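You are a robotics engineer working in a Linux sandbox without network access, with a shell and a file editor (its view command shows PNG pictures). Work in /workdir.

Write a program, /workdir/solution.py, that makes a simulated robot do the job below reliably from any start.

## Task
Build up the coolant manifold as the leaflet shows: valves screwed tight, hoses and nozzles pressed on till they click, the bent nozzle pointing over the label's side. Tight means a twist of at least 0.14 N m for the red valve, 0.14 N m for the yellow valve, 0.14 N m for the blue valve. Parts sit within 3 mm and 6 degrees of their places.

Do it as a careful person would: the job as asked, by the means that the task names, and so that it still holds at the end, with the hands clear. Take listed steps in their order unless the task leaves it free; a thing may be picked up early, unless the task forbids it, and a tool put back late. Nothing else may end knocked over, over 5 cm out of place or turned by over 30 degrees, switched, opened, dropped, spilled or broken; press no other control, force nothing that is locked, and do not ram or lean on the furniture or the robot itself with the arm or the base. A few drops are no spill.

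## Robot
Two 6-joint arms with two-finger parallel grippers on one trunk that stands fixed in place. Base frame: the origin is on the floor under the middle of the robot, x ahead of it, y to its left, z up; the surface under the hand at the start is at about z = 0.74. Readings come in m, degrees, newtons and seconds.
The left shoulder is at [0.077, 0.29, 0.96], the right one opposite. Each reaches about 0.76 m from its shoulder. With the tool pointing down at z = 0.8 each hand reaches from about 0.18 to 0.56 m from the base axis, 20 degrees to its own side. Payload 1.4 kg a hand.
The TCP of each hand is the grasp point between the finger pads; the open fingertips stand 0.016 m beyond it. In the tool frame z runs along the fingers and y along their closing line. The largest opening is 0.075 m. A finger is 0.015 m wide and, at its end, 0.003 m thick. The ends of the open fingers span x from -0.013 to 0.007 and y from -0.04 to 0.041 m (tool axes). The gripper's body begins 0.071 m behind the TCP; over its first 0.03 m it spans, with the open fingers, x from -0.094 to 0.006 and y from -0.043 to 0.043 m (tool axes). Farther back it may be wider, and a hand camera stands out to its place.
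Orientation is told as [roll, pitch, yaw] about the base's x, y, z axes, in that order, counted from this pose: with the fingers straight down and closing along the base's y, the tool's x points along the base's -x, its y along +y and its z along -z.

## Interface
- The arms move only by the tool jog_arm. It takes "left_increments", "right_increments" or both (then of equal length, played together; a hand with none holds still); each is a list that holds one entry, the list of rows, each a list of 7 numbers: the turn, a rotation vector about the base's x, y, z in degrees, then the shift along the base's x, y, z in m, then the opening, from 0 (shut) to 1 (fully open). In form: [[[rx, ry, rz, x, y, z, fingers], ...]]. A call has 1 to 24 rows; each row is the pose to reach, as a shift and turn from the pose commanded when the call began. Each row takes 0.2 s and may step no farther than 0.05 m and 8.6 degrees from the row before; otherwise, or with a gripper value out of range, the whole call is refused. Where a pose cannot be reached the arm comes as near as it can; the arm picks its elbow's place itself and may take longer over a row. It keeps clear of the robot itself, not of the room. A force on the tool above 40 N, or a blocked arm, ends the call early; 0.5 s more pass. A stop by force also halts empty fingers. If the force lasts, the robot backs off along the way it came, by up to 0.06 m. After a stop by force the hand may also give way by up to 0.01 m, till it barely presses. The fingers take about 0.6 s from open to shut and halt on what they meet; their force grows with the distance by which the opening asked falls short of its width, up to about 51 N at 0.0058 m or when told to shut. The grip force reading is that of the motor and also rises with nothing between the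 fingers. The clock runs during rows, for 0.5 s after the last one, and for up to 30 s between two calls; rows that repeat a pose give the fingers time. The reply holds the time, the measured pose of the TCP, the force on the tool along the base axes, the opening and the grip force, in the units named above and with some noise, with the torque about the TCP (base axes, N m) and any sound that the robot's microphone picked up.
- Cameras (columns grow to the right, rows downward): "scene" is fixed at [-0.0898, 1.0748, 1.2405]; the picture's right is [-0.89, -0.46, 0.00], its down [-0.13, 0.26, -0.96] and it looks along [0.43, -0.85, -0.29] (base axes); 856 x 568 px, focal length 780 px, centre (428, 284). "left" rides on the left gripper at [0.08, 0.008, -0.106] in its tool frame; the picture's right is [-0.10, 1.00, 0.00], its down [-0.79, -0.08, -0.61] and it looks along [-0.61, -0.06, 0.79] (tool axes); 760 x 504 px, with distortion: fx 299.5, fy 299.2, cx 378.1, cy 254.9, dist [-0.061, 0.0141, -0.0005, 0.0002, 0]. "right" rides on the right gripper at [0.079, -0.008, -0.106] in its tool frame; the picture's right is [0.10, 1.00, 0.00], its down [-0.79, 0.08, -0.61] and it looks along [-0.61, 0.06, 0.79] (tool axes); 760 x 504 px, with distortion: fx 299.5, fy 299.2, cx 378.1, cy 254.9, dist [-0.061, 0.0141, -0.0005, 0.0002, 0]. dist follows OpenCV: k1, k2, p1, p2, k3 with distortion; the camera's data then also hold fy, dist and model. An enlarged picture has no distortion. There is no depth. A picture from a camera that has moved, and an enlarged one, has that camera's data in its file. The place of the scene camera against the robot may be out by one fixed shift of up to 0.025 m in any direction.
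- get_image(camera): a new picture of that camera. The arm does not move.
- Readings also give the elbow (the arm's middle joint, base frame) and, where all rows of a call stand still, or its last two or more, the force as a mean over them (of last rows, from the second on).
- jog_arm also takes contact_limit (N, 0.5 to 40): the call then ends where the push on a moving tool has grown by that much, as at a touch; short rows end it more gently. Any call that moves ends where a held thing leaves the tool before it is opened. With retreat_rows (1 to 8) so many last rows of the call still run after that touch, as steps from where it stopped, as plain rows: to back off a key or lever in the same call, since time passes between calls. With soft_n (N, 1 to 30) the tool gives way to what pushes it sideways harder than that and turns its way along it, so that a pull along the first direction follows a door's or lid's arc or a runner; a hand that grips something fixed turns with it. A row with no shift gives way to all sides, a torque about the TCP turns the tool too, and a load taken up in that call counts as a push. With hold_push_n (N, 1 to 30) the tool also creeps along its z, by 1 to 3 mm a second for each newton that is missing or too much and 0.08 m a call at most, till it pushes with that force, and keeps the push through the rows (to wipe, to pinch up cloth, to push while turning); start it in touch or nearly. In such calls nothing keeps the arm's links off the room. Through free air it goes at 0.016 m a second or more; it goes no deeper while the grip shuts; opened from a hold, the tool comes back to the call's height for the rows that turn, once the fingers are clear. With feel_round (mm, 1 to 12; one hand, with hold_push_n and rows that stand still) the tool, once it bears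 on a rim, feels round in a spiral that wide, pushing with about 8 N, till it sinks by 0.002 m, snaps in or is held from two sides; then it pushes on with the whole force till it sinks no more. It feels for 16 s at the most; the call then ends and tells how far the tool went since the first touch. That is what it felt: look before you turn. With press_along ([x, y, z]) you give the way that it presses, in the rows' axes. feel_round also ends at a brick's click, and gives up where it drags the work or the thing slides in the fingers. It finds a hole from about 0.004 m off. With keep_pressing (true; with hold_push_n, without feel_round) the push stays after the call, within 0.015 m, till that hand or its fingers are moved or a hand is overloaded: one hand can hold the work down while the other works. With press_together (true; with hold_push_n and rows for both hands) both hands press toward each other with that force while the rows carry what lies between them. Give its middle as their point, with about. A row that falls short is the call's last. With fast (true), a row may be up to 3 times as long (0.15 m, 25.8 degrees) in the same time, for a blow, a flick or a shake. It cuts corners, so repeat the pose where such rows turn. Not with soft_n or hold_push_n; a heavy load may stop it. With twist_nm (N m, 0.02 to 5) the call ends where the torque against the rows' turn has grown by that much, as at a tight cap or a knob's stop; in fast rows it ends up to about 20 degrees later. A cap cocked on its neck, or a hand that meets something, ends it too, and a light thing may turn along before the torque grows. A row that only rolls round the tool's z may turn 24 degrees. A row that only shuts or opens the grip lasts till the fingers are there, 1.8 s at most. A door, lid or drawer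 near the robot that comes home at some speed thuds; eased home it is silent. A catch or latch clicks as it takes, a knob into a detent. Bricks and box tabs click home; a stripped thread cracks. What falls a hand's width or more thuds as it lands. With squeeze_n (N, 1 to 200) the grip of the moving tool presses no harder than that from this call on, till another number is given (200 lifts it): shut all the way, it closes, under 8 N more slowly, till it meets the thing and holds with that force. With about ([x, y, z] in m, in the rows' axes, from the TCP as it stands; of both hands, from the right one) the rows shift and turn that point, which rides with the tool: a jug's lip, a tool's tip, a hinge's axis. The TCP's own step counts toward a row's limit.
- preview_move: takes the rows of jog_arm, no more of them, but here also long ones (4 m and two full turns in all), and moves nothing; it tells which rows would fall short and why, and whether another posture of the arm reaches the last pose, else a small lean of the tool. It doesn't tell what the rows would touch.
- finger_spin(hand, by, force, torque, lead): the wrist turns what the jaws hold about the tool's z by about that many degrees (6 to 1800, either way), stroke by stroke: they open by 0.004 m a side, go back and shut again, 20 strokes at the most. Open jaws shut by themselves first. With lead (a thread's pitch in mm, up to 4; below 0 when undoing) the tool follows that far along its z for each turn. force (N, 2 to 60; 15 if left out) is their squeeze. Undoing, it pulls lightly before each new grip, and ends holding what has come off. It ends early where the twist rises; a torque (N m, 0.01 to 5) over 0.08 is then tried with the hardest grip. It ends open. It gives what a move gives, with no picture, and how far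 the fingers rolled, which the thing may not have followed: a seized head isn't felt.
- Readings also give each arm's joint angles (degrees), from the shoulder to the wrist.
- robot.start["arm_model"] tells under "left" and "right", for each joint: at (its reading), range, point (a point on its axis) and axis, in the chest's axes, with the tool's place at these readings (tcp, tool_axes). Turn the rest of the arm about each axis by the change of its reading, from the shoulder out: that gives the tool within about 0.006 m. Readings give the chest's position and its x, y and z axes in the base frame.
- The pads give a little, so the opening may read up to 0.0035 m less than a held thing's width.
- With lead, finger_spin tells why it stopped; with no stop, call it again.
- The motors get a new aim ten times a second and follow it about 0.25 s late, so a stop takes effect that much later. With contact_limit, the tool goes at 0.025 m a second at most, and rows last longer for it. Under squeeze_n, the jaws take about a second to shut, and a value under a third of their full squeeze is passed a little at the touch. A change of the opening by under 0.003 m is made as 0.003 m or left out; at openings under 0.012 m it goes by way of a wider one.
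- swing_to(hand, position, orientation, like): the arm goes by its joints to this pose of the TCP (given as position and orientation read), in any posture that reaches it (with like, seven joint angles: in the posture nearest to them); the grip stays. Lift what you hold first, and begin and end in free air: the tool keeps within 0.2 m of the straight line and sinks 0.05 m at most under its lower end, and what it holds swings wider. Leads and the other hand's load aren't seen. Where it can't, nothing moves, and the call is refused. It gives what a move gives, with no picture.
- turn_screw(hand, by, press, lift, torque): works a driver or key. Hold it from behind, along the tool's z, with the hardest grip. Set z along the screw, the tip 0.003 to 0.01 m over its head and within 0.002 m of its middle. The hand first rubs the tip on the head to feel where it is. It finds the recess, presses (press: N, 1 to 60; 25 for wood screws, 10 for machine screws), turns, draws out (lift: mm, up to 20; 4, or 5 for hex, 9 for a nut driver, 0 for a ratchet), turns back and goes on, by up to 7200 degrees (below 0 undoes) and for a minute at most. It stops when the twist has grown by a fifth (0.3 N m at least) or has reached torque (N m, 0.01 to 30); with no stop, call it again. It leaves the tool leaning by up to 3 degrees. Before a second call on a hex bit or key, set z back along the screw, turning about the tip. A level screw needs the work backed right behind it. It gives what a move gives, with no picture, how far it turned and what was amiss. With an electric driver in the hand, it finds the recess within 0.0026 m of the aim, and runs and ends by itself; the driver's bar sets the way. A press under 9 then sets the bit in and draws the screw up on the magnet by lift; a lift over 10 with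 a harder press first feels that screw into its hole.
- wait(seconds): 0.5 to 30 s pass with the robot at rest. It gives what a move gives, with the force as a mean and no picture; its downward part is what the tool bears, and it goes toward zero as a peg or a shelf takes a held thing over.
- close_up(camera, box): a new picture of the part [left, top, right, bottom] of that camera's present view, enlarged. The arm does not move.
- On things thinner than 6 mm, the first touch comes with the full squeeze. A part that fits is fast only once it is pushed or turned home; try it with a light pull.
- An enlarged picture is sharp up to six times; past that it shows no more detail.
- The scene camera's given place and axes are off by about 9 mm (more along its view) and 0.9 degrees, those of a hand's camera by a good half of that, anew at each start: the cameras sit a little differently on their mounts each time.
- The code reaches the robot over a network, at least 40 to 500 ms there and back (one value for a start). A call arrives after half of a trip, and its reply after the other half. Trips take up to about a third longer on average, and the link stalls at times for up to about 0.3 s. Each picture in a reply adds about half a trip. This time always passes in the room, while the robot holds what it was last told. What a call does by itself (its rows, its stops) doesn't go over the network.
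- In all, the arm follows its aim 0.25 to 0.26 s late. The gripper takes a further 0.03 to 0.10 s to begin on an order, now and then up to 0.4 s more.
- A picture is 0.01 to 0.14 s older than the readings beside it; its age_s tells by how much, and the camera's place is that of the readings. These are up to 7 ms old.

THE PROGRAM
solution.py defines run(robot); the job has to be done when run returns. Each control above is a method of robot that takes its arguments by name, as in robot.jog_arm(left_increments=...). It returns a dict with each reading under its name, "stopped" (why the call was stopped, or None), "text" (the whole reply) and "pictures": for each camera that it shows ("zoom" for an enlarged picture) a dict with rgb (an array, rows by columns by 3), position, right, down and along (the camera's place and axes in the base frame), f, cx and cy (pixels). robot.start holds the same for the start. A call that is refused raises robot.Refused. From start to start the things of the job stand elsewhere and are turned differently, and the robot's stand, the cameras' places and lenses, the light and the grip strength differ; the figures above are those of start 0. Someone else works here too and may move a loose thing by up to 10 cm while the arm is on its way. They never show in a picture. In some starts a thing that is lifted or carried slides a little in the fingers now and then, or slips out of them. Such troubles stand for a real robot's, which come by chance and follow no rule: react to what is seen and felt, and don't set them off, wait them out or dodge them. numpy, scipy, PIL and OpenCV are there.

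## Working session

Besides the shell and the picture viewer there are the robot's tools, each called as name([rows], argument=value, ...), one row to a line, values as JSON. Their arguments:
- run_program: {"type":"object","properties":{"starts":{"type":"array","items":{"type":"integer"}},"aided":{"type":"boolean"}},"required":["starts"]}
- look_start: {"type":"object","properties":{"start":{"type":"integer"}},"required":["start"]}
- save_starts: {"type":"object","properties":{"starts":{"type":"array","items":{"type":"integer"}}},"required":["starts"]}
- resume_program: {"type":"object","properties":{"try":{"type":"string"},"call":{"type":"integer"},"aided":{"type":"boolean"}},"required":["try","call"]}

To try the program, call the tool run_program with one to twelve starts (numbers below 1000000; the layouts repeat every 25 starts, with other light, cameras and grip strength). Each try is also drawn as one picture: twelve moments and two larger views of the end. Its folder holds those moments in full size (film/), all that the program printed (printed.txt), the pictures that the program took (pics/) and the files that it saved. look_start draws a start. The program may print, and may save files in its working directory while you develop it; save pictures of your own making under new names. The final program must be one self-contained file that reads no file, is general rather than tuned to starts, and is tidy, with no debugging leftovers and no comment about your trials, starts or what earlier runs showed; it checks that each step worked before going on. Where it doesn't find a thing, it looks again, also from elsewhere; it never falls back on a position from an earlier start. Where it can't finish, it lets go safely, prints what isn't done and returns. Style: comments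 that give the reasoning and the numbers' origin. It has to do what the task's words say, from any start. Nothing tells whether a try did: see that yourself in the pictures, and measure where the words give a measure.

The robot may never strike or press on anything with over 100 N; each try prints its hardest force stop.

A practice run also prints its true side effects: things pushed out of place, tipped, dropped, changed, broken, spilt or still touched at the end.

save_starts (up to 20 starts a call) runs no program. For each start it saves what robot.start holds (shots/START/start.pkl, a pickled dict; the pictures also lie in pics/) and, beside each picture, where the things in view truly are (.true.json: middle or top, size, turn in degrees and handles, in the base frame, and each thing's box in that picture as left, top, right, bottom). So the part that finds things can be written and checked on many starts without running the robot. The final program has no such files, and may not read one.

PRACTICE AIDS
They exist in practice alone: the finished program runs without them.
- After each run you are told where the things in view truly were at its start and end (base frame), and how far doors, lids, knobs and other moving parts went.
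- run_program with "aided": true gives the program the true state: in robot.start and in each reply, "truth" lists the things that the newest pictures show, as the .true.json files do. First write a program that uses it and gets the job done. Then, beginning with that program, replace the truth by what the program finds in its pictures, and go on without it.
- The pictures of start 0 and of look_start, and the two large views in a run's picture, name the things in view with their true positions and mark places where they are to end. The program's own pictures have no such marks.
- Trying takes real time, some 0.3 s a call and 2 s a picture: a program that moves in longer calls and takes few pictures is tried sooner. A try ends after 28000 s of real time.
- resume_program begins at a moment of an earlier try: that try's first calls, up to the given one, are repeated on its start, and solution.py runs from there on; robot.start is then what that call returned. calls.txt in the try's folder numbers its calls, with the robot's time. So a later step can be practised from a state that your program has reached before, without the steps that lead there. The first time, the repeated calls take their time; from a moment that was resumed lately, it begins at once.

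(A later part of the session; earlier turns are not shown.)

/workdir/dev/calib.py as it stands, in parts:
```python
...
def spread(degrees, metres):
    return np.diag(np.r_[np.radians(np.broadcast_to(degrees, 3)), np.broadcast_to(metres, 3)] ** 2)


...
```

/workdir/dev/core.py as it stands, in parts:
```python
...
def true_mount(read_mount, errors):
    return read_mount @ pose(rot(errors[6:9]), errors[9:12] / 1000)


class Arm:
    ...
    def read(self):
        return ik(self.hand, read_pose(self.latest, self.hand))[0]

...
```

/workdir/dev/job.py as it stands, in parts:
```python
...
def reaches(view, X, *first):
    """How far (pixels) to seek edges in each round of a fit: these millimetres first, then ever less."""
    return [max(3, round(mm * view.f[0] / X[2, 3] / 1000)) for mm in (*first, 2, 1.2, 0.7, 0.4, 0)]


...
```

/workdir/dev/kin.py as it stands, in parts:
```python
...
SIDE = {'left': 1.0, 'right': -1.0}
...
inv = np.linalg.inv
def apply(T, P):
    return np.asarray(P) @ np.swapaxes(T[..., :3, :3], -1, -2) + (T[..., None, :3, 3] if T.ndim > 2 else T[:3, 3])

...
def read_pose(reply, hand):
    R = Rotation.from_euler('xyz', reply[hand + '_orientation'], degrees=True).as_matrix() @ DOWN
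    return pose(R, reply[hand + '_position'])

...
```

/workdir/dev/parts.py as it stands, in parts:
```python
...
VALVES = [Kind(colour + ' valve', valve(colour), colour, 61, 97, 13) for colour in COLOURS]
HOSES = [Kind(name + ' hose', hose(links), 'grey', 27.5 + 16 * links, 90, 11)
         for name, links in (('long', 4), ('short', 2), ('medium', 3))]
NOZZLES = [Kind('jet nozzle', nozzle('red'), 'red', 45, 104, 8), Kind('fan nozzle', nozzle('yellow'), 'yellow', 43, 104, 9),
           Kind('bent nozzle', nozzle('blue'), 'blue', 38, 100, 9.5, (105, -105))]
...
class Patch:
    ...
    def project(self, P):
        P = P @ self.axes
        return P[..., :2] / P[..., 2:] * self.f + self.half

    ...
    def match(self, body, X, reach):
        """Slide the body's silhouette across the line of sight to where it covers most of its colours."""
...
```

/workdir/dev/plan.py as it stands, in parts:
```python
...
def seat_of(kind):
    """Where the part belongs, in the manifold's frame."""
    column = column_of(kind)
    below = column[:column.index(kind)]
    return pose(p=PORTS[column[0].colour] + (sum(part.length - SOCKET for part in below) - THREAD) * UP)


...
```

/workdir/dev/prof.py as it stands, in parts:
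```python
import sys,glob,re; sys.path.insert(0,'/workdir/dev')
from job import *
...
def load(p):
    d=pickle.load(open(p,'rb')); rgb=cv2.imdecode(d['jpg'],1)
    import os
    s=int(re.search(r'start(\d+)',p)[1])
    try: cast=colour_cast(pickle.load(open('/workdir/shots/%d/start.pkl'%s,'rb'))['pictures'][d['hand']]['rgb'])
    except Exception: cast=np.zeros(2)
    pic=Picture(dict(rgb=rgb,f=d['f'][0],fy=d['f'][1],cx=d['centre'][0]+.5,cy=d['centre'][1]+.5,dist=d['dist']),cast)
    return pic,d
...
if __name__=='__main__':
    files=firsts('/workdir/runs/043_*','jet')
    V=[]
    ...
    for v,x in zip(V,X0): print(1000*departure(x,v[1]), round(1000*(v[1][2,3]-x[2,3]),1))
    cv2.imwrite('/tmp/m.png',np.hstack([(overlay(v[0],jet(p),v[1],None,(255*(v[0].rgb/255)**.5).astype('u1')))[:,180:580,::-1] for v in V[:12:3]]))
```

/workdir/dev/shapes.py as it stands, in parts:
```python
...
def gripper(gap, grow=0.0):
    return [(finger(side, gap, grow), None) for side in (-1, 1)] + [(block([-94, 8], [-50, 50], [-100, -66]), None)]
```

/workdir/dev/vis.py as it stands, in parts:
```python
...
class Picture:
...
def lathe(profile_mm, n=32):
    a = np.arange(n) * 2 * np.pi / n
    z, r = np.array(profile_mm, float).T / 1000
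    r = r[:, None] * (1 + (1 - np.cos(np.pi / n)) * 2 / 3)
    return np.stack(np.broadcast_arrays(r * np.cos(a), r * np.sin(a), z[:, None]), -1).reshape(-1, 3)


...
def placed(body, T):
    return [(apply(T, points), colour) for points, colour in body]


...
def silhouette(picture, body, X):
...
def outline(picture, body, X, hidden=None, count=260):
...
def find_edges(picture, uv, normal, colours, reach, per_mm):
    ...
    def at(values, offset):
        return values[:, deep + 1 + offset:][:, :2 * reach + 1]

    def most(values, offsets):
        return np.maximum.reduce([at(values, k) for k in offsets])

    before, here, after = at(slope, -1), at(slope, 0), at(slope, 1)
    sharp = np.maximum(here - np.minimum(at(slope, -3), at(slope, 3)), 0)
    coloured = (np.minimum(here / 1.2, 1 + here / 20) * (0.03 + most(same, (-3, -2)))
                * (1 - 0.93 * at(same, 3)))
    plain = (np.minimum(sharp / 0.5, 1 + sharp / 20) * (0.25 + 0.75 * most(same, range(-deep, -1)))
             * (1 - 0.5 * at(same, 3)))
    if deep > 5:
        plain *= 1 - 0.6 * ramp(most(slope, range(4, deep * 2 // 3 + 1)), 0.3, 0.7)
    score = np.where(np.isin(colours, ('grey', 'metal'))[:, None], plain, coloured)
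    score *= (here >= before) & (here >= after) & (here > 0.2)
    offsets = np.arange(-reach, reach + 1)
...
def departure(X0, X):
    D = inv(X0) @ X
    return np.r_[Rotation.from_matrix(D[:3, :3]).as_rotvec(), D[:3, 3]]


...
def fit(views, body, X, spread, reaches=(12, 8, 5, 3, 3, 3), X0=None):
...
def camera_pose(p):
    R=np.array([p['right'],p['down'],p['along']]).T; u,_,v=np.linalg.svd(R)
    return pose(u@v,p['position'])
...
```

```bash
cd /workdir/dev; cat > /tmp/p3.py <<'E'
import sys; sys.path.insert(0,'/workdir/dev')
from prof import *
ims=[]
for f in ['043_start5/d505_seat.pkl','043_start5/d512_seat.pkl']:
    pic,d=load('/workdir/runs/'+f); X=d['items'][0]; _,h=load('/workdir/runs/'+f.replace('seat','held'))
    body=placed(HOSES[0].body,inv(seat_of(NOZZLES[0]))@seat_of(HOSES[0]))
    im=(255*(pic.rgb/255)**.5).astype('u1'); P,n,c=outline(pic,body,X,None); uv=pic.project(apply(X,P))
    P,n,c=outline(pic,NOZZLES[0].body,h['items'][0],None); uv2=pic.project(apply(h['items'][0],P))
    x0,y0=(pic.project(X[:3,3])-[110,200]).astype(int); S=3; y0=max(y0,0)
    big=cv2.resize(im[y0:y0+330,x0:x0+220],None,fx=S,fy=S,interpolation=cv2.INTER_CUBIC)
    for a in np.vstack([uv,uv2]): cv2.circle(big,tuple(np.round(((a-[x0,y0]+.5)*S-.5)).astype(int)),1,(0,255,255),-1)
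    ims.append(big[...,::-1]); print(d['gap'],1000*X[:3,3],1000*h['items'][0][:3,3],d['f'], 1000*departure(X,h['items'][0]))
cv2.imwrite('/tmp/m.png',np.hstack(ims))
E
python3 /tmp/p3.py
```

```text
0.021 [ -3.69 -34.78 130.87] [ -4.08 -18.71 134.56] [588. 588.] [ -0.91  -4.9  507.35  -0.53   0.89  16.46]
0.021 [ -3.2  -24.66 131.31] [ -4.38 -17.73 137.11] [677.7 677.7] [ -4.68 -16.96 512.1    3.63   1.8    8.16]
```

View /tmp/m.png

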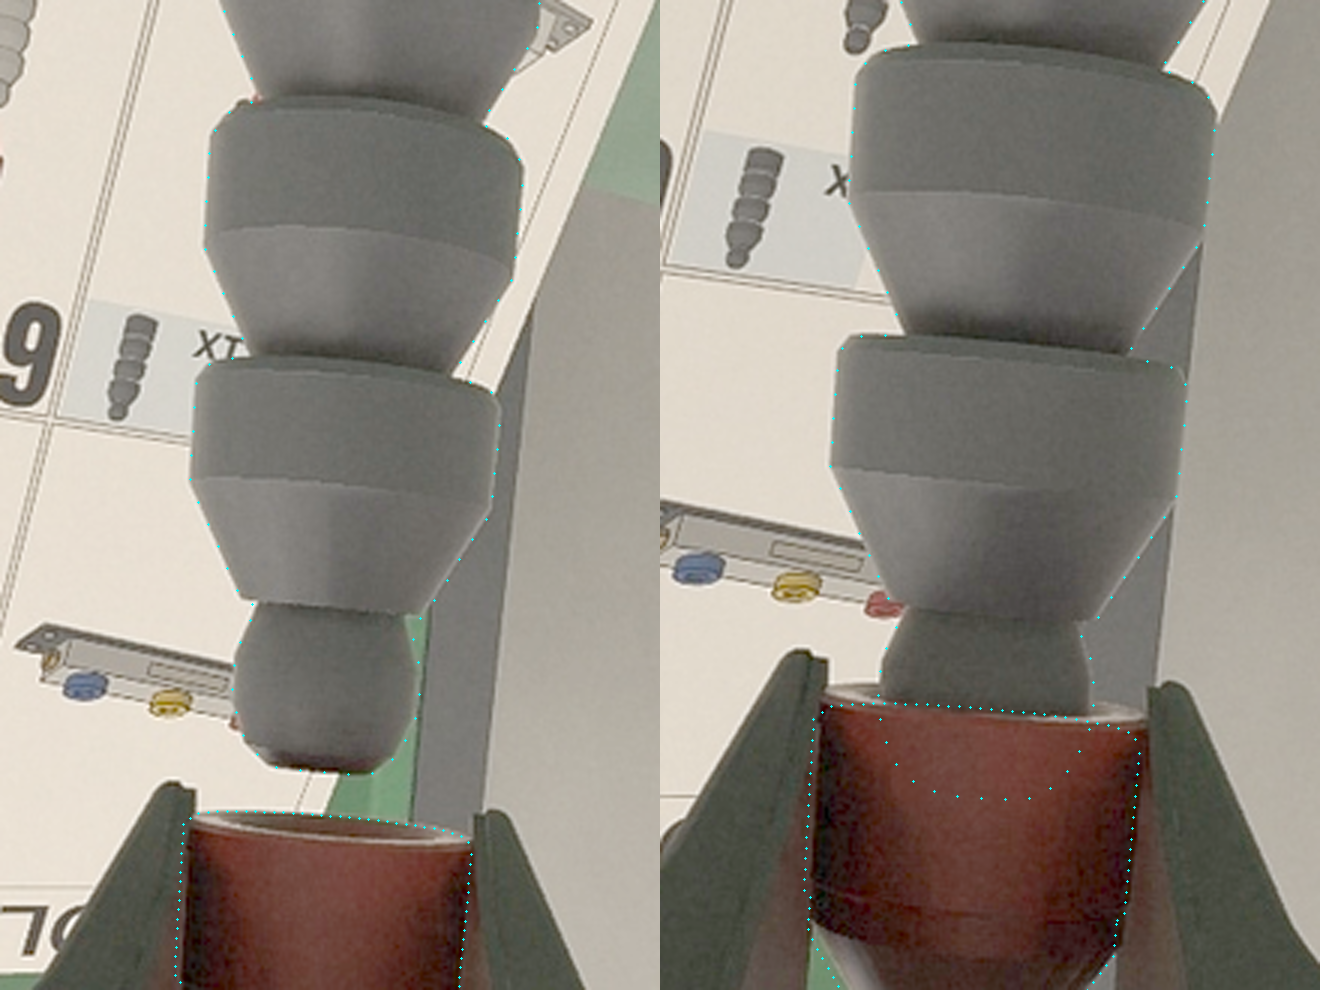

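```bash
cd /workdir/dev; cat > /tmp/p2.py <<'E'
import sys; sys.path.insert(0,'/workdir/dev')
from prof import *
ims=[]
for f in ['043_start5/d499_held.pkl','043_start11/d523_held.pkl','043_start11/d440_held.pkl']:
    pic,d=load('/workdir/runs/'+f); X=d['items'][0]
    im=(255*(pic.rgb/255)**.5).astype('u1'); uv=pic.project(apply(X,lathe([(0,10.3),(12.1,11),(15,10.55),(21,6.9),(45,2.9)],60)))
    x0,y0=(uv.min(0)-15).astype(int); S=2.4
    big=cv2.resize(im[y0:y0+400,x0:x0+225],None,fx=S,fy=S,interpolation=cv2.INTER_CUBIC)
    for a in uv: cv2.circle(big,tuple(np.round(((a-[x0,y0]+.5)*S-.5)).astype(int)),1,(0,255,255),-1)
    ims.append(big[...,::-1]); print(d['gap'],X[:3,3])
cv2.imwrite('/tmp/m.png',np.hstack(ims))
E
python3 /tmp/p2.py
```

```text
0.021 [-0.   -0.02  0.13]
0.0209 [-0.   -0.01  0.13]
0.0209 [-0.   -0.01  0.13]
```

View /tmp/m.png

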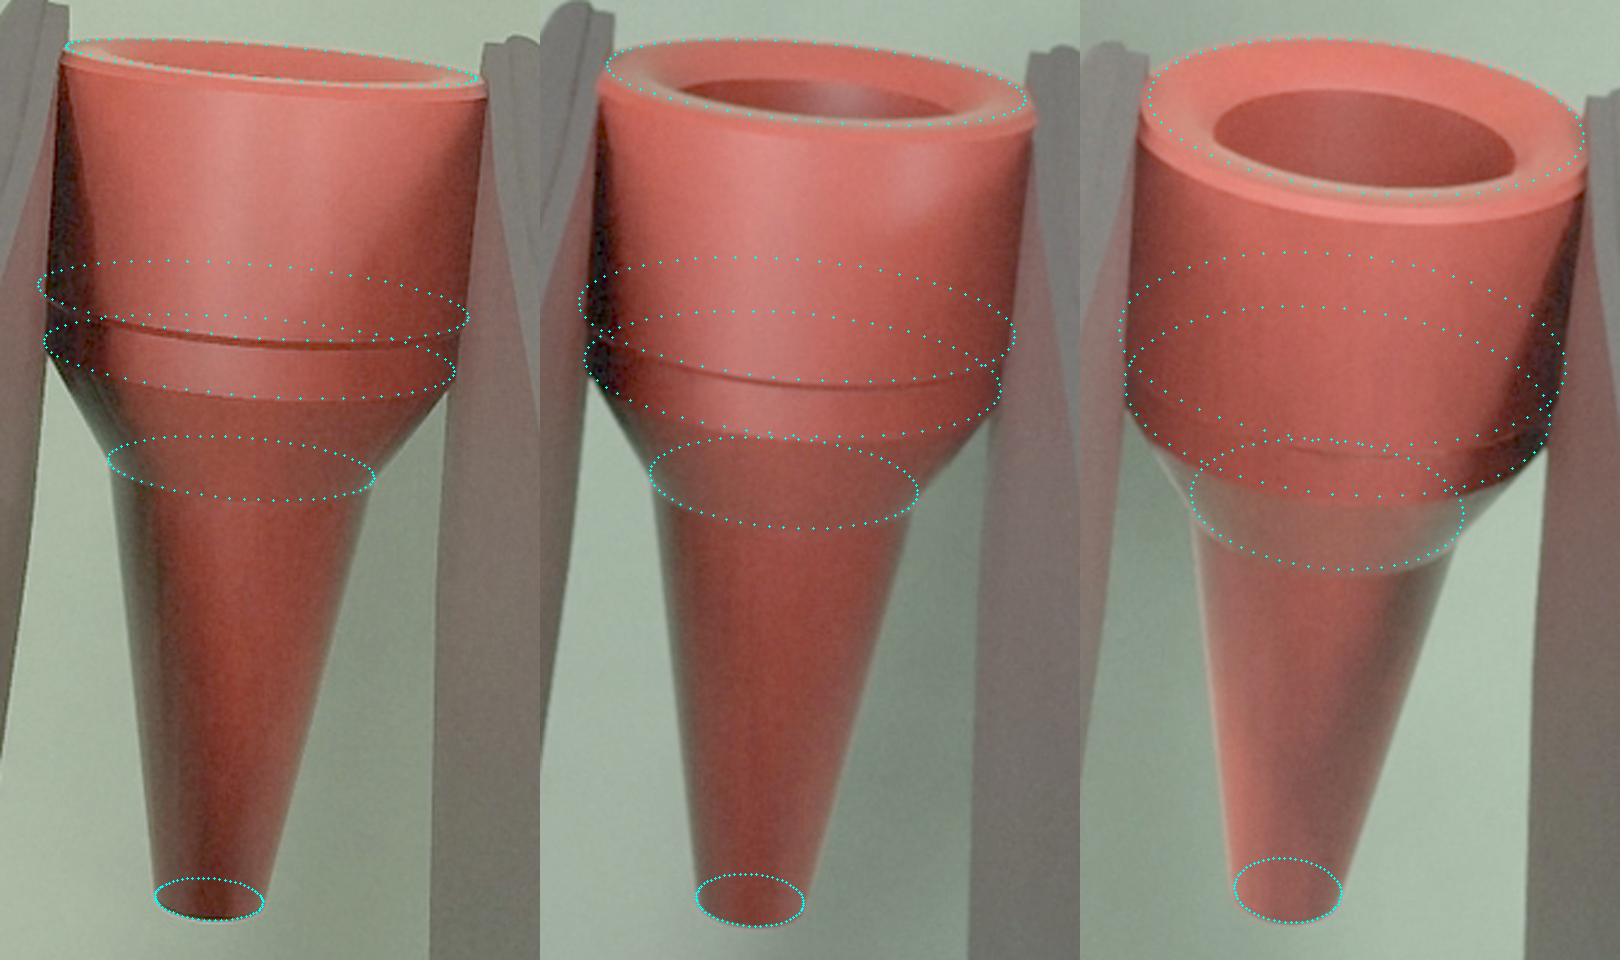

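```bash
cd /workdir/dev; cp vis.py old/vis_043.py; cp job.py old/job_043.py; cp hands.py old/hands_043.py; cp shapes.py old/shapes_043.py
cat > /tmp/p4.py <<'E'
import sys; sys.path.insert(0,'/workdir/dev')
from prof import *
import vis
S=pickle.load(open('/workdir/shots/0/start.pkl','rb'))
MOUNT={h:inv(read_pose(S,h))@camera_pose(S['pictures'][h]) for h in SIDE}
def cases(name):
    for r in sorted(glob.glob('/workdir/runs/043_*')):
        n=0
        for l in open(r+'/out.txt'):
            if 'pick ' in l: n=0
            if 'held '+name in l:
                n+=1
                if n<=3: yield r+'/d%03d_held.pkl'%int(l[1:].split()[0]), n
for kind in (NOZZLES[0],VALVES[0],VALVES[1],VALVES[2],HOSES[0],HOSES[1]):
    out={1:[],2:[],3:[]}
    for f,n in list(cases(kind.name))[:45]:
        pic,d=load(f); X=d['items'][0]; mount=true_mount(MOUNT[d['hand']],d['errors'])
        hidden=silhouette(pic,gripper(d['gap'],0.5),inv(mount))
        X1,cov,share=fit([(pic,hidden)],kind.body,X,spread([3,3,.01],.003),reaches(pic,X,3))
        out[n].append([share,1000*(X1[2,3]-X[2,3])])
    print(kind.name,*['| share %.2f min %.2f dz %.1f+-%.1f'%(np.mean(o,0)[0],np.min(o,0)[0],np.median(o,0)[1],np.std(o,0)[1]) for o in out.values() if o])
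E
python3 /tmp/p4.py
python3 - <<'E'
s=open('vis.py').read()
s=s.replace("(0.03 + most(same, (-3, -2)))","(0.03 + most(same, range(-deep, -1)))")
open('vis.py','w').write(s)
E
python3 /tmp/p4.py
```

```text
jet nozzle | share 0.68 min 0.49 dz 0.1+-0.3 | share 0.64 min 0.48 dz 0.3+-1.2 | share 0.62 min 0.40 dz 0.1+-1.1
red valve | share 0.87 min 0.79 dz -0.0+-0.1 | share 0.89 min 0.87 dz 0.1+-0.1 | share 0.87 min 0.83 dz -0.1+-0.1
yellow valve | share 0.86 min 0.30 dz 0.0+-0.1 | share 0.76 min 0.67 dz 0.1+-0.2 | share 0.78 min 0.71 dz 0.0+-0.1
blue valve | share 0.84 min 0.01 dz 0.0+-0.5 | share 0.70 min 0.60 dz 0.2+-0.2 | share 0.69 min 0.53 dz 0.0+-0.3
long hose | share 0.98 min 0.96 dz 0.1+-0.1 | share 0.95 min 0.86 dz 0.1+-0.1 | share 0.94 min 0.89 dz 0.1+-0.0
short hose | share 0.94 min 0.85 dz 0.1+-0.2 | share 0.92 min 0.87 dz 0.2+-0.1 | share 0.93 min 0.88 dz 0.1+-0.1
jet nozzle | share 0.94 min 0.87 dz 0.2+-0.3 | share 0.77 min 0.58 dz 2.3+-1.5 | share 0.72 min 0.55 dz 2.3+-1.4
red valve | share 0.99 min 0.96 dz -0.0+-0.1 | share 0.95 min 0.93 dz -0.0+-0.1 | share 0.94 min 0.91 dz -0.2+-0.1
yellow valve | share 0.89 min 0.33 dz 0.0+-0.0 | share 0.88 min 0.80 dz 0.0+-0.1 | share 0.89 min 0.81 dz -0.0+-0.1
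blue valve | share 0.89 min 0.03 dz 0.0+-0.5 | share 0.90 min 0.87 dz -0.1+-0.3 | share 0.87 min 0.74 dz -0.2+-0.3
long hose | share 0.98 min 0.96 dz 0.1+-0.1 | share 0.95 min 0.86 dz 0.1+-0.1 | share 0.94 min 0.89 dz 0.1+-0.0
short hose | share 0.94 min 0.85 dz 0.1+-0.2 | share 0.92 min 0.87 dz 0.2+-0.1 | share 0.93 min 0.88 dz 0.1+-0.1
```

```bash
cd /workdir/dev; cat > /tmp/p5.py <<'E'
exec(open('/tmp/p4.py').read().split('for kind in')[0])
kind=NOZZLES[0]; ims=[]
for f,n in [c for c in cases(kind.name) if c[1]==2][::5][:5]:
    pic,d=load(f); X=d['items'][0]; mount=true_mount(MOUNT[d['hand']],d['errors'])
    hidden=silhouette(pic,gripper(d['gap'],0.5),inv(mount))
    X1,cov,share=fit([(pic,hidden)],kind.body,X,spread([3,3,.01],.003),reaches(pic,X,3)); print(f,share,1000*departure(X,X1))
    im=(255*(pic.rgb/255)**.5).astype('u1'); P,nn,c=outline(pic,kind.body,X1,hidden); uv=pic.project(apply(X1,P)); s,w=find_edges(pic,uv,nn,c,3,pic.f[0]/X[2,3]/1000)
    x0,y0=(uv.min(0)-12).astype(int); S=3.2
    big=cv2.resize(np.pad(im,((0,200),(0,0),(0,0)))[y0:y0+220,x0:x0+105],None,fx=S,fy=S,interpolation=cv2.INTER_CUBIC)
    for a,b,ww in zip(uv,s,w): cv2.circle(big,tuple(np.round(((a-[x0,y0]+.5)*S-.5)).astype(int)),1,(0,255,255) if abs(b)<1.3 and ww>.3 else (255,0,255),-1)
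    ims.append(big[...,::-1])
cv2.imwrite('/tmp/m.png',np.hstack(ims))
E
python3 /tmp/p5.py
```

```text
/workdir/runs/043_start0/d1260_held.pkl 0.7927927927927928 [-1.    9.74  0.    2.31  1.    0.51]
/workdir/runs/043_start0/d1479_held.pkl 0.7636363636363637 [35.31 -5.1   0.    0.12  1.48 -0.01]
/workdir/runs/043_start11/d555_held.pkl 0.9238095238095239 [13.5  10.55  0.    3.51  0.8   0.82]
/workdir/runs/043_start11/d835_held.pkl 0.8090909090909091 [-12.49  12.85   0.     2.83  -0.07   0.47]
/workdir/runs/043_start3/d646_held.pkl 0.6909090909090909 [-23.64 -10.33   0.01   0.63  -0.82   0.07]
```

View /tmp/m.png

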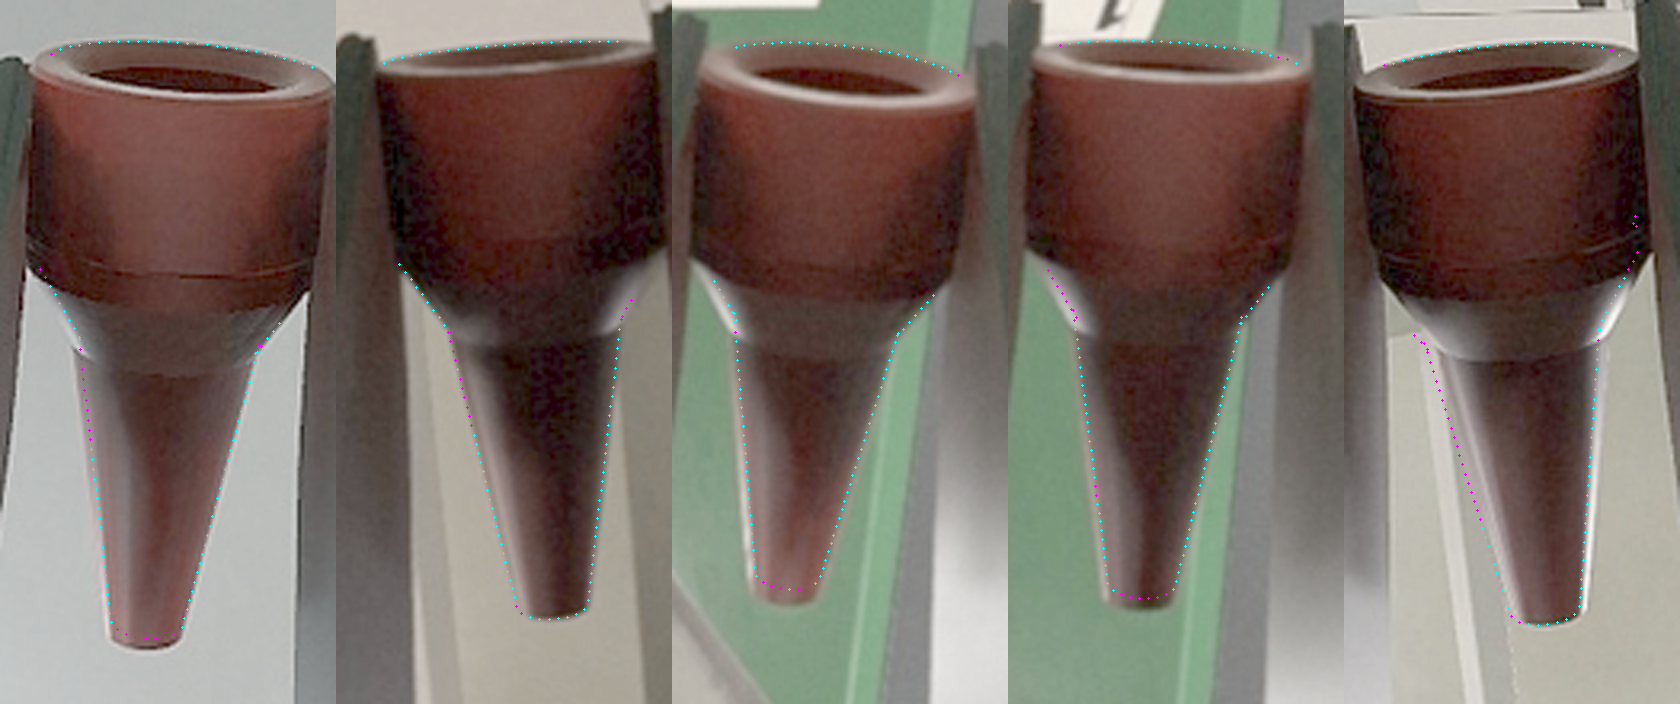

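```bash
cd /workdir/runs; python3 - <<'E'
import re
def show(s,ns,full=False):
    t=open('043_start%d/replies.txt'%s).read().split('### ')
    for b in t:
        if b and int(b.split()[0]) in ns:
            L=b.split('\n'); print(' '.join(x.strip() for x in L if x.strip())[:900 if full else 420]); print()
show(0,[1068,1069,1128,1169],True)
E
awk -F'[][ ]' '$2>=1060 && $2<=1175' 043_start0/out.txt | grep -v "held\|seat 0\| at " | cut -c1-150 | head -40; echo; awk -F'[][ ]' '$2>=372 && $2<=390' 043_start5/out.txt | cut -c1-160
```

```text
1068 jog_arm {} time: 1955.5 left_position: [0.2765, 0.4565, 1.0] left_orientation: [2.6, -13.7, 42.0] left_force: [0.9, 0.9, 0.8] left_mean force: [0.7, 0.3, 0.22] left_torque: [0.02, 0.0, 0.03] left_finger_gap: 0.0419 left_gripper_force: 0.0 left_joint angles: [-34.4, -3.7, 0.0, 102.9, 67.6, 94.4, 7.4] left_elbow: [0.0622, 0.302, 1.2229] right_position: [0.4577, 0.1706, 0.8999] right_orientation: [0.5, -53.7, 46.0] right_force: [0.1, -0.1, 0.4] right_mean force: [-0.29, -0.53, 1.44] right_torque: [0.02, -0.01, -0.01] right_finger_gap: 0.04 right_gripper_force: 0.1 right_joint angles: [50.5, 44.9, 0.0, 74.9, 6.6, 93.1, 2.7] right_elbow: [0.1911, -0.141, 1.1471] right joints allow a turn about the tool's z of: [110.0, -120.0] chest position: [-0.0001, 0.0, 0.96] chest axes: [[1.0, 0.0, 0.0], [0.0, 1.0, 0.0], [0.0, 0.0, 1.0]]

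1069 jog_arm {} time: 1958.5 left_position: [0.2765, 0.4566, 0.9998] left_orientation: [2.7, -13.7, 42.0] left_force: [0.0, -0.2, -0.1] left_torque: [-0.01, 0.01, 0.04] left_finger_gap: 0.0419 left_gripper_force: 0.1 left_joint angles: [-34.3, -3.7, 0.0, 102.9, 67.6, 94.5, 7.5] left_elbow: [0.0622, 0.302, 1.2229] right_position: [0.4461, 0.1581, 0.9556] right_orientation: [0.5, -54.7, 45.8] right_force: [0.7, 0.4, 0.2] right_torque: [0.05, -0.01, 0.0] right_finger_gap: 0.04 right_gripper_force: 0.0 right_joint angles: [50.6, 37.2, 0.0, 75.6, 12.5, 93.4, 2.8] right_elbow: [0.174, -0.161, 1.1698] right joints allow a turn about the tool's z of: [110.0, -120.0] chest position: [-0.0001, 0.0, 0.96] chest axes: [[1.0, 0.0, 0.0], [0.0, 1.0, 0.0], [0.0, 0.0, 1.0]] stops so far: 1 stopped in row 6 (right hand): the arm was blocked; the commanded pose is now the measured one

1128 jog_arm {} time: 2071.6 left_position: [0.2862, 0.4622, 0.9937] left_orientation: [0.1, -11.5, 39.1] left_force: [-0.5, 0.0, -0.1] left_mean force: [0.16, -0.1, 0.22] left_torque: [0.02, 0.01, -0.02] left_finger_gap: 0.04 left_gripper_force: 0.1 left_joint angles: [-35.8, 0.4, 0.0, 100.2, 67.9, 90.7, 3.3] left_elbow: [0.0778, 0.3131, 1.224] right_position: [0.4683, 0.1026, 0.8824] right_orientation: [-0.6, -30.0, 42.9] right_force: [-1.4, -1.4, -1.1] right_mean force: [2.54, 2.39, 0.01] right_torque: [0.01, 0.03, 0.01] right_finger_gap: 0.0399 right_gripper_force: 0.0 right_joint angles: [44.9, 56.1, 0.0, 46.4, 47.5, 91.7, 1.8] right_elbow: [0.229, -0.1308, 1.107] right joints allow a turn about the tool's z of: [120.0, -120.0] chest position: [-0.0001, 0.0, 0.96] chest axes: [[1.0, 0.0, 0.0], [0.0, 1.0, 0.0], [0.0, 0.0, 1.0]] stops so far: 2 stopped in row 3 (right hand): the arm w

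1169 jog_arm {} time: 2148.4 left_position: [0.2862, 0.4621, 0.9936] left_orientation: [0.1, -11.5, 39.1] left_force: [0.2, 0.3, 0.2] left_torque: [-0.02, -0.01, 0.02] left_finger_gap: 0.04 left_gripper_force: 0.1 left_joint angles: [-35.7, 0.4, 0.0, 100.2, 67.9, 90.7, 3.3] left_elbow: [0.0778, 0.3131, 1.224] right_position: [0.442, 0.0006, 0.8996] right_orientation: [-6.5, -85.0, 43.0] right_force: [-0.4, 0.5, -1.4] right_torque: [-0.01, 0.01, 0.02] right_finger_gap: 0.0196 right_gripper_force: 50.4 right_joint angles: [39.1, 28.0, 0.0, 140.8, -73.7, 92.6, -0.3] right_elbow: [0.172, -0.2091, 1.1931] right joints allow a turn about the tool's z of: [110.0, -110.0] chest position: [-0.0001, 0.0, 0.96] chest axes: [[1.0, 0.0, 0.0], [0.0, 1.0, 0.0], [0.0, 0.0, 1.0]] stops so far: 3 stopped in row 3 (right hand): the arm was blocked; the commanded pose is now the measured one

[1064 1946s]   in? [0.59 0.24 2.05]
[1065 1950s]   pressed 14 [-2.35  1.04 -1.03] [-3.6 -1.7 10.3]   0.0211
[1066 1953s]   pressed 18 [-2.9   1.44 -1.18] [-3.1 -2.6  9. ]   0.0211
[1068 1956s] above long hose left 5.0 -20.0 -130.0 90.0
[1072 1969s] anchored [-8.89  1.29  0.52]
[1073 1969s] gauge [0.86 0.85] [-0.3  0.3  3.4] [0.  0.1 2.8] tilt 0.6 turn 59.8
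[1077 1976s] gauge [0.94 0.86] [-0.3  0.3  2.2] [0.  0.2 1.8] tilt 0.4 turn 59.8
[1081 1983s]   shut 0.0211 turn 0.0 [-3.34  1.18  2.6 ]
[1082 1985s]   pressed 16 [ 0.62 -0.78 -1.  ] [-0.6 -0.2 11.5]   0.021
[1083 1987s]   pressed 20 [ 0.66 -0.96 -1.  ] [-1.8 -0.9 11.6]   0.021
[1084 1989s]   pressed 24 [ 0.39 -1.34 -2.1 ] [-1.6 -0.9  8.8]  snap 0.021
[1085 1992s]   pulled -0.1 [ -2.5  -0.7 -14.6]  0.021
[1088 1996s] next short hose 3.2 0.4
[1091 2008s] anchored [-2.46 -2.93  0.67]
[1092 2008s] sight short hose True [0.76 0.85 1.  ] [ 2.3  1.6 -4. ] tilt 92 z 746.5
[1092 2008s] pick short hose right cost 3.5 gap 0.036 slant 0 lean 60 q [  16.   27.  142.    3.   31. -106.]
[1095 2014s]   down [ 0.1 -1.6  0.3]  [ 0.  -0.1  1.8]
[1096 2015s]   down [ 0.2 -1.4  0.8]  [ 0.2 -0.3  0.9]
[1098 2018s]   down [ 0.9 -0.8 -0. ]  [0.3 0.2 1.2]
[1099 2020s]   shut 0.0209 0.022 [ 0.5 -0.9 -0.3] [-0.4 -0.2  1.1]
[1101 2023s] put short hose [0.29] [50.]
[1115 2047s]   nudged 2 [-0.14  0.54  1.38] [2.  0.4 0.8] 
[1116 2047s]   in? [-0.21 -0.55  0.94]
[1117 2051s]   pressed 14 [-0.95 -0.   -1.55] [-0.2  0.2  5.6]   0.0209
[1118 2054s]   pressed 18 [-0.75 -0.27 -1.95] [-1.4 -1.1  7.4]   0.0209
[1120 2057s] above short hose right 20.0 45.0 15.0 80.0
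[1123 2063s] gauge [0.95 0.9 ] [-0.3 -0.8  1.6] [ 0.2 -0.2  1. ] tilt 0.1 turn 51.0
[1127 2069s] gauge [0.96 0.83] [-0.5 -0.7  2. ] [ 0.1 -0.1  1.5] tilt 0.7 turn 51.0
[1129 2073s]   shut 0.021 turn 0.0 [-4.18 -3.95 -9.18]
[1130 2076s]   pressed 16 [-1.3   1.28 -3.4 ] [0.  0.1 4.4]   0.021
[1131 2078s]   pressed 20 [-1.69  0.77 -3.71] [-2.2 -1.4  4.8]   0.021
[1132 2081s]   pressed 24 [-1.2  -0.08 -5.27] [-0.8 -1.   3. ]  snap 0.021
[1133 2084s]   pulled 0.3 [ -1.5  -2.8 -13.3]  0.021
[1136 2089s] next medium hose 11.5 0.4
[1138 2096s] anchored [-6.17 -0.72 -4.31]
[1139 2096s] sight medium hose True [0.78 0.92 0.93] [ 3.2  3.5 -3.2] tilt 90 z 746.8
[1139 2096s] pick medium hose right cost 16.2 gap 0.036 slant 18 lean 70 q [ 32.  40. 109.  15. -21.  87.]
[1142 2102s]   down [-0.9  1.7 -0. ]  [-0.8  0.   0.5]
[1143 2104s]   down [-1.  -0.9 -0.7]  [-0.8 -0.1  0.1]
[1145 2107s]   down [ 1.9 -0.1 -0.1]  [-0.2 -0.5  0. ]

[373 817s] sight short hose True [0.85 0.92 1.  ] [-0.3  1.3 -0.3] tilt 91 z 748.4
[373 817s] pick short hose right cost 0.5 gap 0.036 slant 0 lean 95 q [  8.  62.  65.  57.   3. -38.]
[375 821s]   down [-0.1  0.7 -0.7]  [ 2.   0.3 -0.3]
[376 823s]   down [ 0.5 -0.4 -4.1]  [0.5 0.3 0.5]
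[378 825s]   down [0.4 0.9 0.8]  [-2.5 -0.2 -0.1]
[379 827s]   shut 0.0213 0.022 [0.  0.7 0.8] [-3.7 -0.5  0.6]
[380 829s] lay short hose [ 300.   -200.    751.04] heading 120 q [  9.  26. 134.  22.  -5.  69.]
[384 838s]   laid [-1.2  0.5  2.9] [-1.3 -1.6 10. ]
[386 841s] next short hose 1.7 0.4
[389 850s] anchored [-1.74 -1.38 -1.53]
[390 850s] sight short hose True [0.82 0.97 1.  ] [-4.3 -2.4  0.6] tilt 90 z 754.6
[390 850s] pick short hose right cost 1.9 gap 0.036 slant 0 lean 55 q [ 51.  38. 132.  23.  33. -66.]
```

```bash
cd /workdir/runs; cat > /tmp/rp.py <<'E'
import re,sys
d=sys.argv[1]; a,b=int(sys.argv[2]),int(sys.argv[3]); hands=sys.argv[4:] or ['left','right']
for blk in open('/workdir/runs/%s/replies.txt'%d).read().split('### '):
    if blk and a<=int(blk.split()[0])<=b:
        L=[x.strip() for x in blk.split('\n') if x.strip()]; out=[L[0][:60]]
        for x in L[1:]:
            k=x.split(':')[0]
            if k=='time': out.append(x[6:])
            elif any(k==h+'_'+n for h in hands for n in ('position','force','finger_gap','joint angles')): out.append(k[0]+k.split('_')[1][0]+x.split(':')[1].replace(',','').replace('  ',' '))
            elif not re.match(r'(left|right)[_ ](pos|ori|for|mean|tor|fin|grip|join|elb)|chest|stops so',x): out.append('!! '+x[:230])
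        print(' '.join(out))
E
python3 /tmp/rp.py 043_start5 383 386; grep -h -i "out of reach\|short by" 04*/replies.txt | sed 's/[0-9.]\+/N/g' | sort | uniq -c; python3 /tmp/rp.py 043_start0 1064 1069 right;  python3 /tmp/rp.py 043_start0 1125 1129 right; grep -c "arm was blocked" 043*/replies.txt
```

```text
383 jog_arm {} 836.4 lp [0.267 0.4524 1.011] lf [-0.6 0.9 0.1] lf 0.0434 lj [-35.1 -1.9 0.0 98.5 74.1 91.4 -2.1] rp [0.3009 -0.2027 0.7594] rf [0.7 -1.6 7.1] rf 0.021 rj [9.4 25.3 0.0 132.6 25.7 84.9 73.6]
384 jog_arm {} 837.8 lp [0.267 0.4524 1.011] lf [-0.6 -0.2 0.5] lf 0.0434 lj [-35.1 -1.9 0.0 98.5 74.1 91.4 -2.1] rp [0.301 -0.2023 0.7593] rf [-1.3 -1.6 10.0] rf 0.021 rj [9.4 25.4 0.0 132.6 25.6 84.8 73.6]
385 jog_arm {} 839.0 lp [0.267 0.4524 1.011] lf [-1.0 0.1 -0.6] lf 0.0434 lj [-35.1 -1.9 0.0 98.5 74.1 91.4 -2.1] rp [0.3011 -0.2027 0.7552] rf [1.2 -0.4 3.3] rf 0.0283 rj [9.3 26.3 0.0 132.6 24.8 84.8 73.4] !! stopped in row 1 (right hand): the force on the tool passed its limit at 40 N (the readings are from after the stop); the commanded pose is now the measured one
386 jog_arm {} 840.6 lp [0.267 0.4524 1.011] lf [-0.1 -0.2 -0.3] lf 0.0434 lj [-35.1 -1.9 0.0 98.5 74.1 91.4 -2.1] rp [0.3024 -0.2009 0.801] rf [0.0 -0.8 -0.8] rf 0.0381 rj [9.5 17.6 0.0 130.4 35.2 84.6 74.3]
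      2 left hand out of reach, approached as far as the arm can: row N (row N: the arm can't take that pose from this posture; short by N m and N degrees)
1064 close_up {'camera': 'right', 'box': [135, 82, 605, 394] !! 1.54 times; it has an f, cx and cy of its own
1065 jog_arm {} 1949.6 rp [0.4595 0.1727 0.9029] rf [-3.6 -1.7 10.3] rf 0.0211 rj [50.4 45.0 0.0 74.5 6.2 93.0 2.9]
1066 jog_arm {} 1952.6 rp [0.459 0.1729 0.9028] rf [-3.1 -2.6 9.0] rf 0.0211 rj [50.4 44.9 0.0 74.7 6.0 93.0 2.8]
1067 jog_arm {} 1953.9 rp [0.4597 0.1729 0.9046] rf [-2.5 -2.5 6.3] rf 0.0211 rj [50.4 44.8 0.0 74.6 6.0 93.1 2.6]
1068 jog_arm {} 1955.5 rp [0.4577 0.1706 0.8999] rf [0.1 -0.1 0.4] rf 0.04 rj [50.5 44.9 0.0 74.9 6.6 93.1 2.7]
1069 jog_arm {} 1958.5 rp [0.4461 0.1581 0.9556] rf [0.7 0.4 0.2] rf 0.04 rj [50.6 37.2 0.0 75.6 12.5 93.4 2.8] !! stopped in row 6 (right hand): the arm was blocked; the commanded pose is now the measured one
1125 jog_arm {} 2066.8 rp [0.4736 0.1026 0.9197] rf [-3.0 -3.3 -0.9] rf 0.0399 rj [44.9 57.5 0.0 35.6 55.8 92.8 1.8]
1126 jog_arm {} 2068.8 rp [0.4763 0.1068 0.9015] rf [2.7 3.3 0.3] rf 0.0399 rj [45.0 56.3 0.0 42.6 48.9 92.7 1.7]
1127 close_up {'camera': 'right', 'box': [230, 117, 517, 307 !! 2.58 times; it has an f, cx and cy of its own
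1128 jog_arm {} 2071.6 rp [0.4683 0.1026 0.8824] rf [-1.4 -1.4 -1.1] rf 0.0399 rj [44.9 56.1 0.0 46.4 47.5 91.7 1.8] !! stopped in row 3 (right hand): the arm was blocked; the commanded pose is now the measured one
1129 jog_arm {'squeeze_n': 200} 2073.3 rp [0.4687 0.1023 0.8841] rf [-2.4 -2.4 -0.1] rf 0.021 rj [44.9 56.0 0.0 46.4 47.5 91.7 1.8]
043_start0/replies.txt:17
043_start11/replies.txt:0
043_start3/replies.txt:0
043_start5/replies.txt:2
```

```bash
cd /workdir/runs; python3 /tmp/rp.py 043_start0 0 3000 right | grep -B1 "blocked" | cut -c1-175 | head -36; sed -n '1069p;1128p' 043_start0/calls.txt | cut -c1-900; grep -n "left hand out of reach" 043_start0/replies.txt
```

```text
1068 jog_arm {} 1955.5 rp [0.4577 0.1706 0.8999] rf [0.1 -0.1 0.4] rf 0.04 rj [50.5 44.9 0.0 74.9 6.6 93.1 2.7]
1069 jog_arm {} 1958.5 rp [0.4461 0.1581 0.9556] rf [0.7 0.4 0.2] rf 0.04 rj [50.6 37.2 0.0 75.6 12.5 93.4 2.8] !! stopped in row 6 (right hand): the arm was blocked; the comm
--
1127 close_up {'camera': 'right', 'box': [230, 117, 517, 307 !! 2.58 times; it has an f, cx and cy of its own
1128 jog_arm {} 2071.6 rp [0.4683 0.1026 0.8824] rf [-1.4 -1.4 -1.1] rf 0.0399 rj [44.9 56.1 0.0 46.4 47.5 91.7 1.8] !! stopped in row 3 (right hand): the arm was blocked; the
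--
1168 close_up {'camera': 'right', 'box': [186, 127, 560, 375 !! 1.96 times; it has an f, cx and cy of its own
1169 jog_arm {} 2148.4 rp [0.442 0.0006 0.8996] rf [-0.4 0.5 -1.4] rf 0.0196 rj [39.1 28.0 0.0 140.8 -73.7 92.6 -0.3] !! stopped in row 3 (right hand): the arm was blocked; th
1170 jog_arm {} 2150.5 rp [0.4409 0.002 0.8996] rf [-0.1 0.3 -0.8] rf 0.0196 rj [39.1 28.0 0.0 140.8 -73.8 92.4 1.1] !! stopped in row 3 (right hand): the arm was blocked; the
--
1239 jog_arm {'squeeze_n': 200} 2278.9 rp [0.5693 0.0389 0.7896] rf [-1.6 -2.0 1.8] rf 0.021 rj [32.3 65.6 0.0 51.9 26.4 86.6 6.3]
1240 jog_arm {} 2282.0 rp [0.5727 0.0399 0.8556] rf [1.5 0.7 0.5] rf 0.021 rj [32.2 62.1 0.0 44.0 36.8 86.8 6.1] !! stopped in row 8 (right hand): the arm was blocked; the com
--
1270 close_up {'camera': 'right', 'box': [219, 134, 519, 333 !! 2.47 times; it has an f, cx and cy of its own
1271 jog_arm {} 2339.2 rp [0.4458 0.1579 0.9824] rf [-0.3 -0.6 1.0] rf 0.0211 rj [51.8 29.4 0.0 102.3 -30.6 98.2 4.4] !! stopped in row 3 (right hand): the arm was blocked; th
1272 jog_arm {} 2341.3 rp [0.445 0.1577 0.98] rf [0.4 -0.5 0.1] rf 0.0211 rj [51.8 29.4 0.0 102.3 -30.1 98.2 4.7] !! stopped in row 3 (right hand): the arm was blocked; the co
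--
1285 close_up {'camera': 'right', 'box': [223, 143, 508, 332 !! 2.61 times; it has an f, cx and cy of its own
1286 jog_arm {} 2363.1 rp [0.4423 0.1542 0.9754] rf [1.1 0.5 0.1] rf 0.0211 rj [52.0 30.5 0.0 108.9 -44.2 98.4 3.7] !! stopped in row 3 (right hand): the arm was blocked; the 
1287 jog_arm {} 2365.2 rp [0.4404 0.1535 0.986] rf [0.0 0.6 -0.4] rf 0.0211 rj [51.9 27.5 0.0 102.0 -26.1 98.0 5.3] !! stopped in row 3 (right hand): the arm was blocked; the 
--
1296 close_up {'camera': 'right', 'box': [218, 139, 508, 332 !! 2.55 times; it has an f, cx and cy of its own
1297 jog_arm {} 2380.9 rp [0.4463 0.1589 0.9749] rf [-1.0 -1.0 0.7] rf 0.0211 rj [51.9 30.3 0.0 102.0 -30.3 98.3 4.5] !! stopped in row 3 (right hand): the arm was blocked; th
1298 jog_arm {} 2383.1 rp [0.441 0.1565 0.9845] rf [0.2 -0.8 -0.2] rf 0.0211 rj [51.7 29.2 0.0 91.5 -8.0 97.3 6.4] !! stopped in row 4 (right hand): the arm was blocked; the c
--
1307 close_up {'camera': 'right', 'box': [206, 123, 522, 332 !! 2.34 times; it has an f, cx and cy of its own
1308 jog_arm {} 2398.9 rp [0.4494 0.1613 0.9791] rf [0.7 -0.9 0.1] rf 0.0211 rj [51.4 33.8 0.0 80.4 4.8 97.4 6.0] !! stopped in row 3 (right hand): the arm was blocked; the co
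--
1320 close_up {'camera': 'right', 'box': [207, 123, 523, 333 !! 2.34 times; it has an f, cx and cy of its own
1321 jog_arm {} 2419.8 rp [0.4461 0.1581 0.9785] rf [0.5 0.3 0.2] rf 0.0211 rj [51.4 32.5 0.0 83.1 2.7 97.2 6.0] !! stopped in row 3 (right hand): the arm was blocked; the com
1322 jog_arm {} 2421.9 rp [0.4476 0.1592 1.0154] rf [0.1 -0.3 -0.4] rf 0.0211 rj [51.4 31.2 0.0 77.4 8.8 97.2 5.9] !! stopped in row 3 (right hand): the arm was blocked; the c
1323 jog_arm {} 2428.2 rp [0.2632 0.0841 1.14] rf [-1.6 -1.5 -2.3] rf 0.0211 rj [40.7 5.7 0.0 95.9 28.1 37.7 85.9]
1324 jog_arm {} 2431.0 rp [0.2969 0.1114 0.8764] rf [2.4 0.8 -0.9] rf 0.0211 rj [40.5 44.0 0.0 93.4 27.7 36.9 87.0] !! the right forearm leant on something, up to 16 N !! stop
--
1326 swing_to {'hand': 'right', 'position': [0.2933602351189 2437.7 rp [0.2929 0.1177 0.8604] rf [-1.5 -1.7 -0.1] rf 0.0211 rj [41.7 45.6 0.0 93.3 24.7 38.7 85.1] !! the right
1327 jog_arm {} 2440.8 rp [0.2982 0.1265 0.8551] rf [-0.5 -0.2 -0.3] rf 0.0211 rj [42.2 47.9 0.0 89.8 25.5 39.3 84.2] !! the right forearm leant on something, up to 21 N !! st
1069 1958.5 s jog_arm
1128 2071.6 s jog_arm
1909:left hand out of reach, approached as far as the arm can: row 1 (row 1: the arm can't take that pose from this posture; short by 0.0 m and 3.0 degrees)
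10976:left hand out of reach, approached as far as the arm can: row 1 (row 1: the arm can't take that pose from this posture; short by 0.0 m and 3.0 degrees)
```

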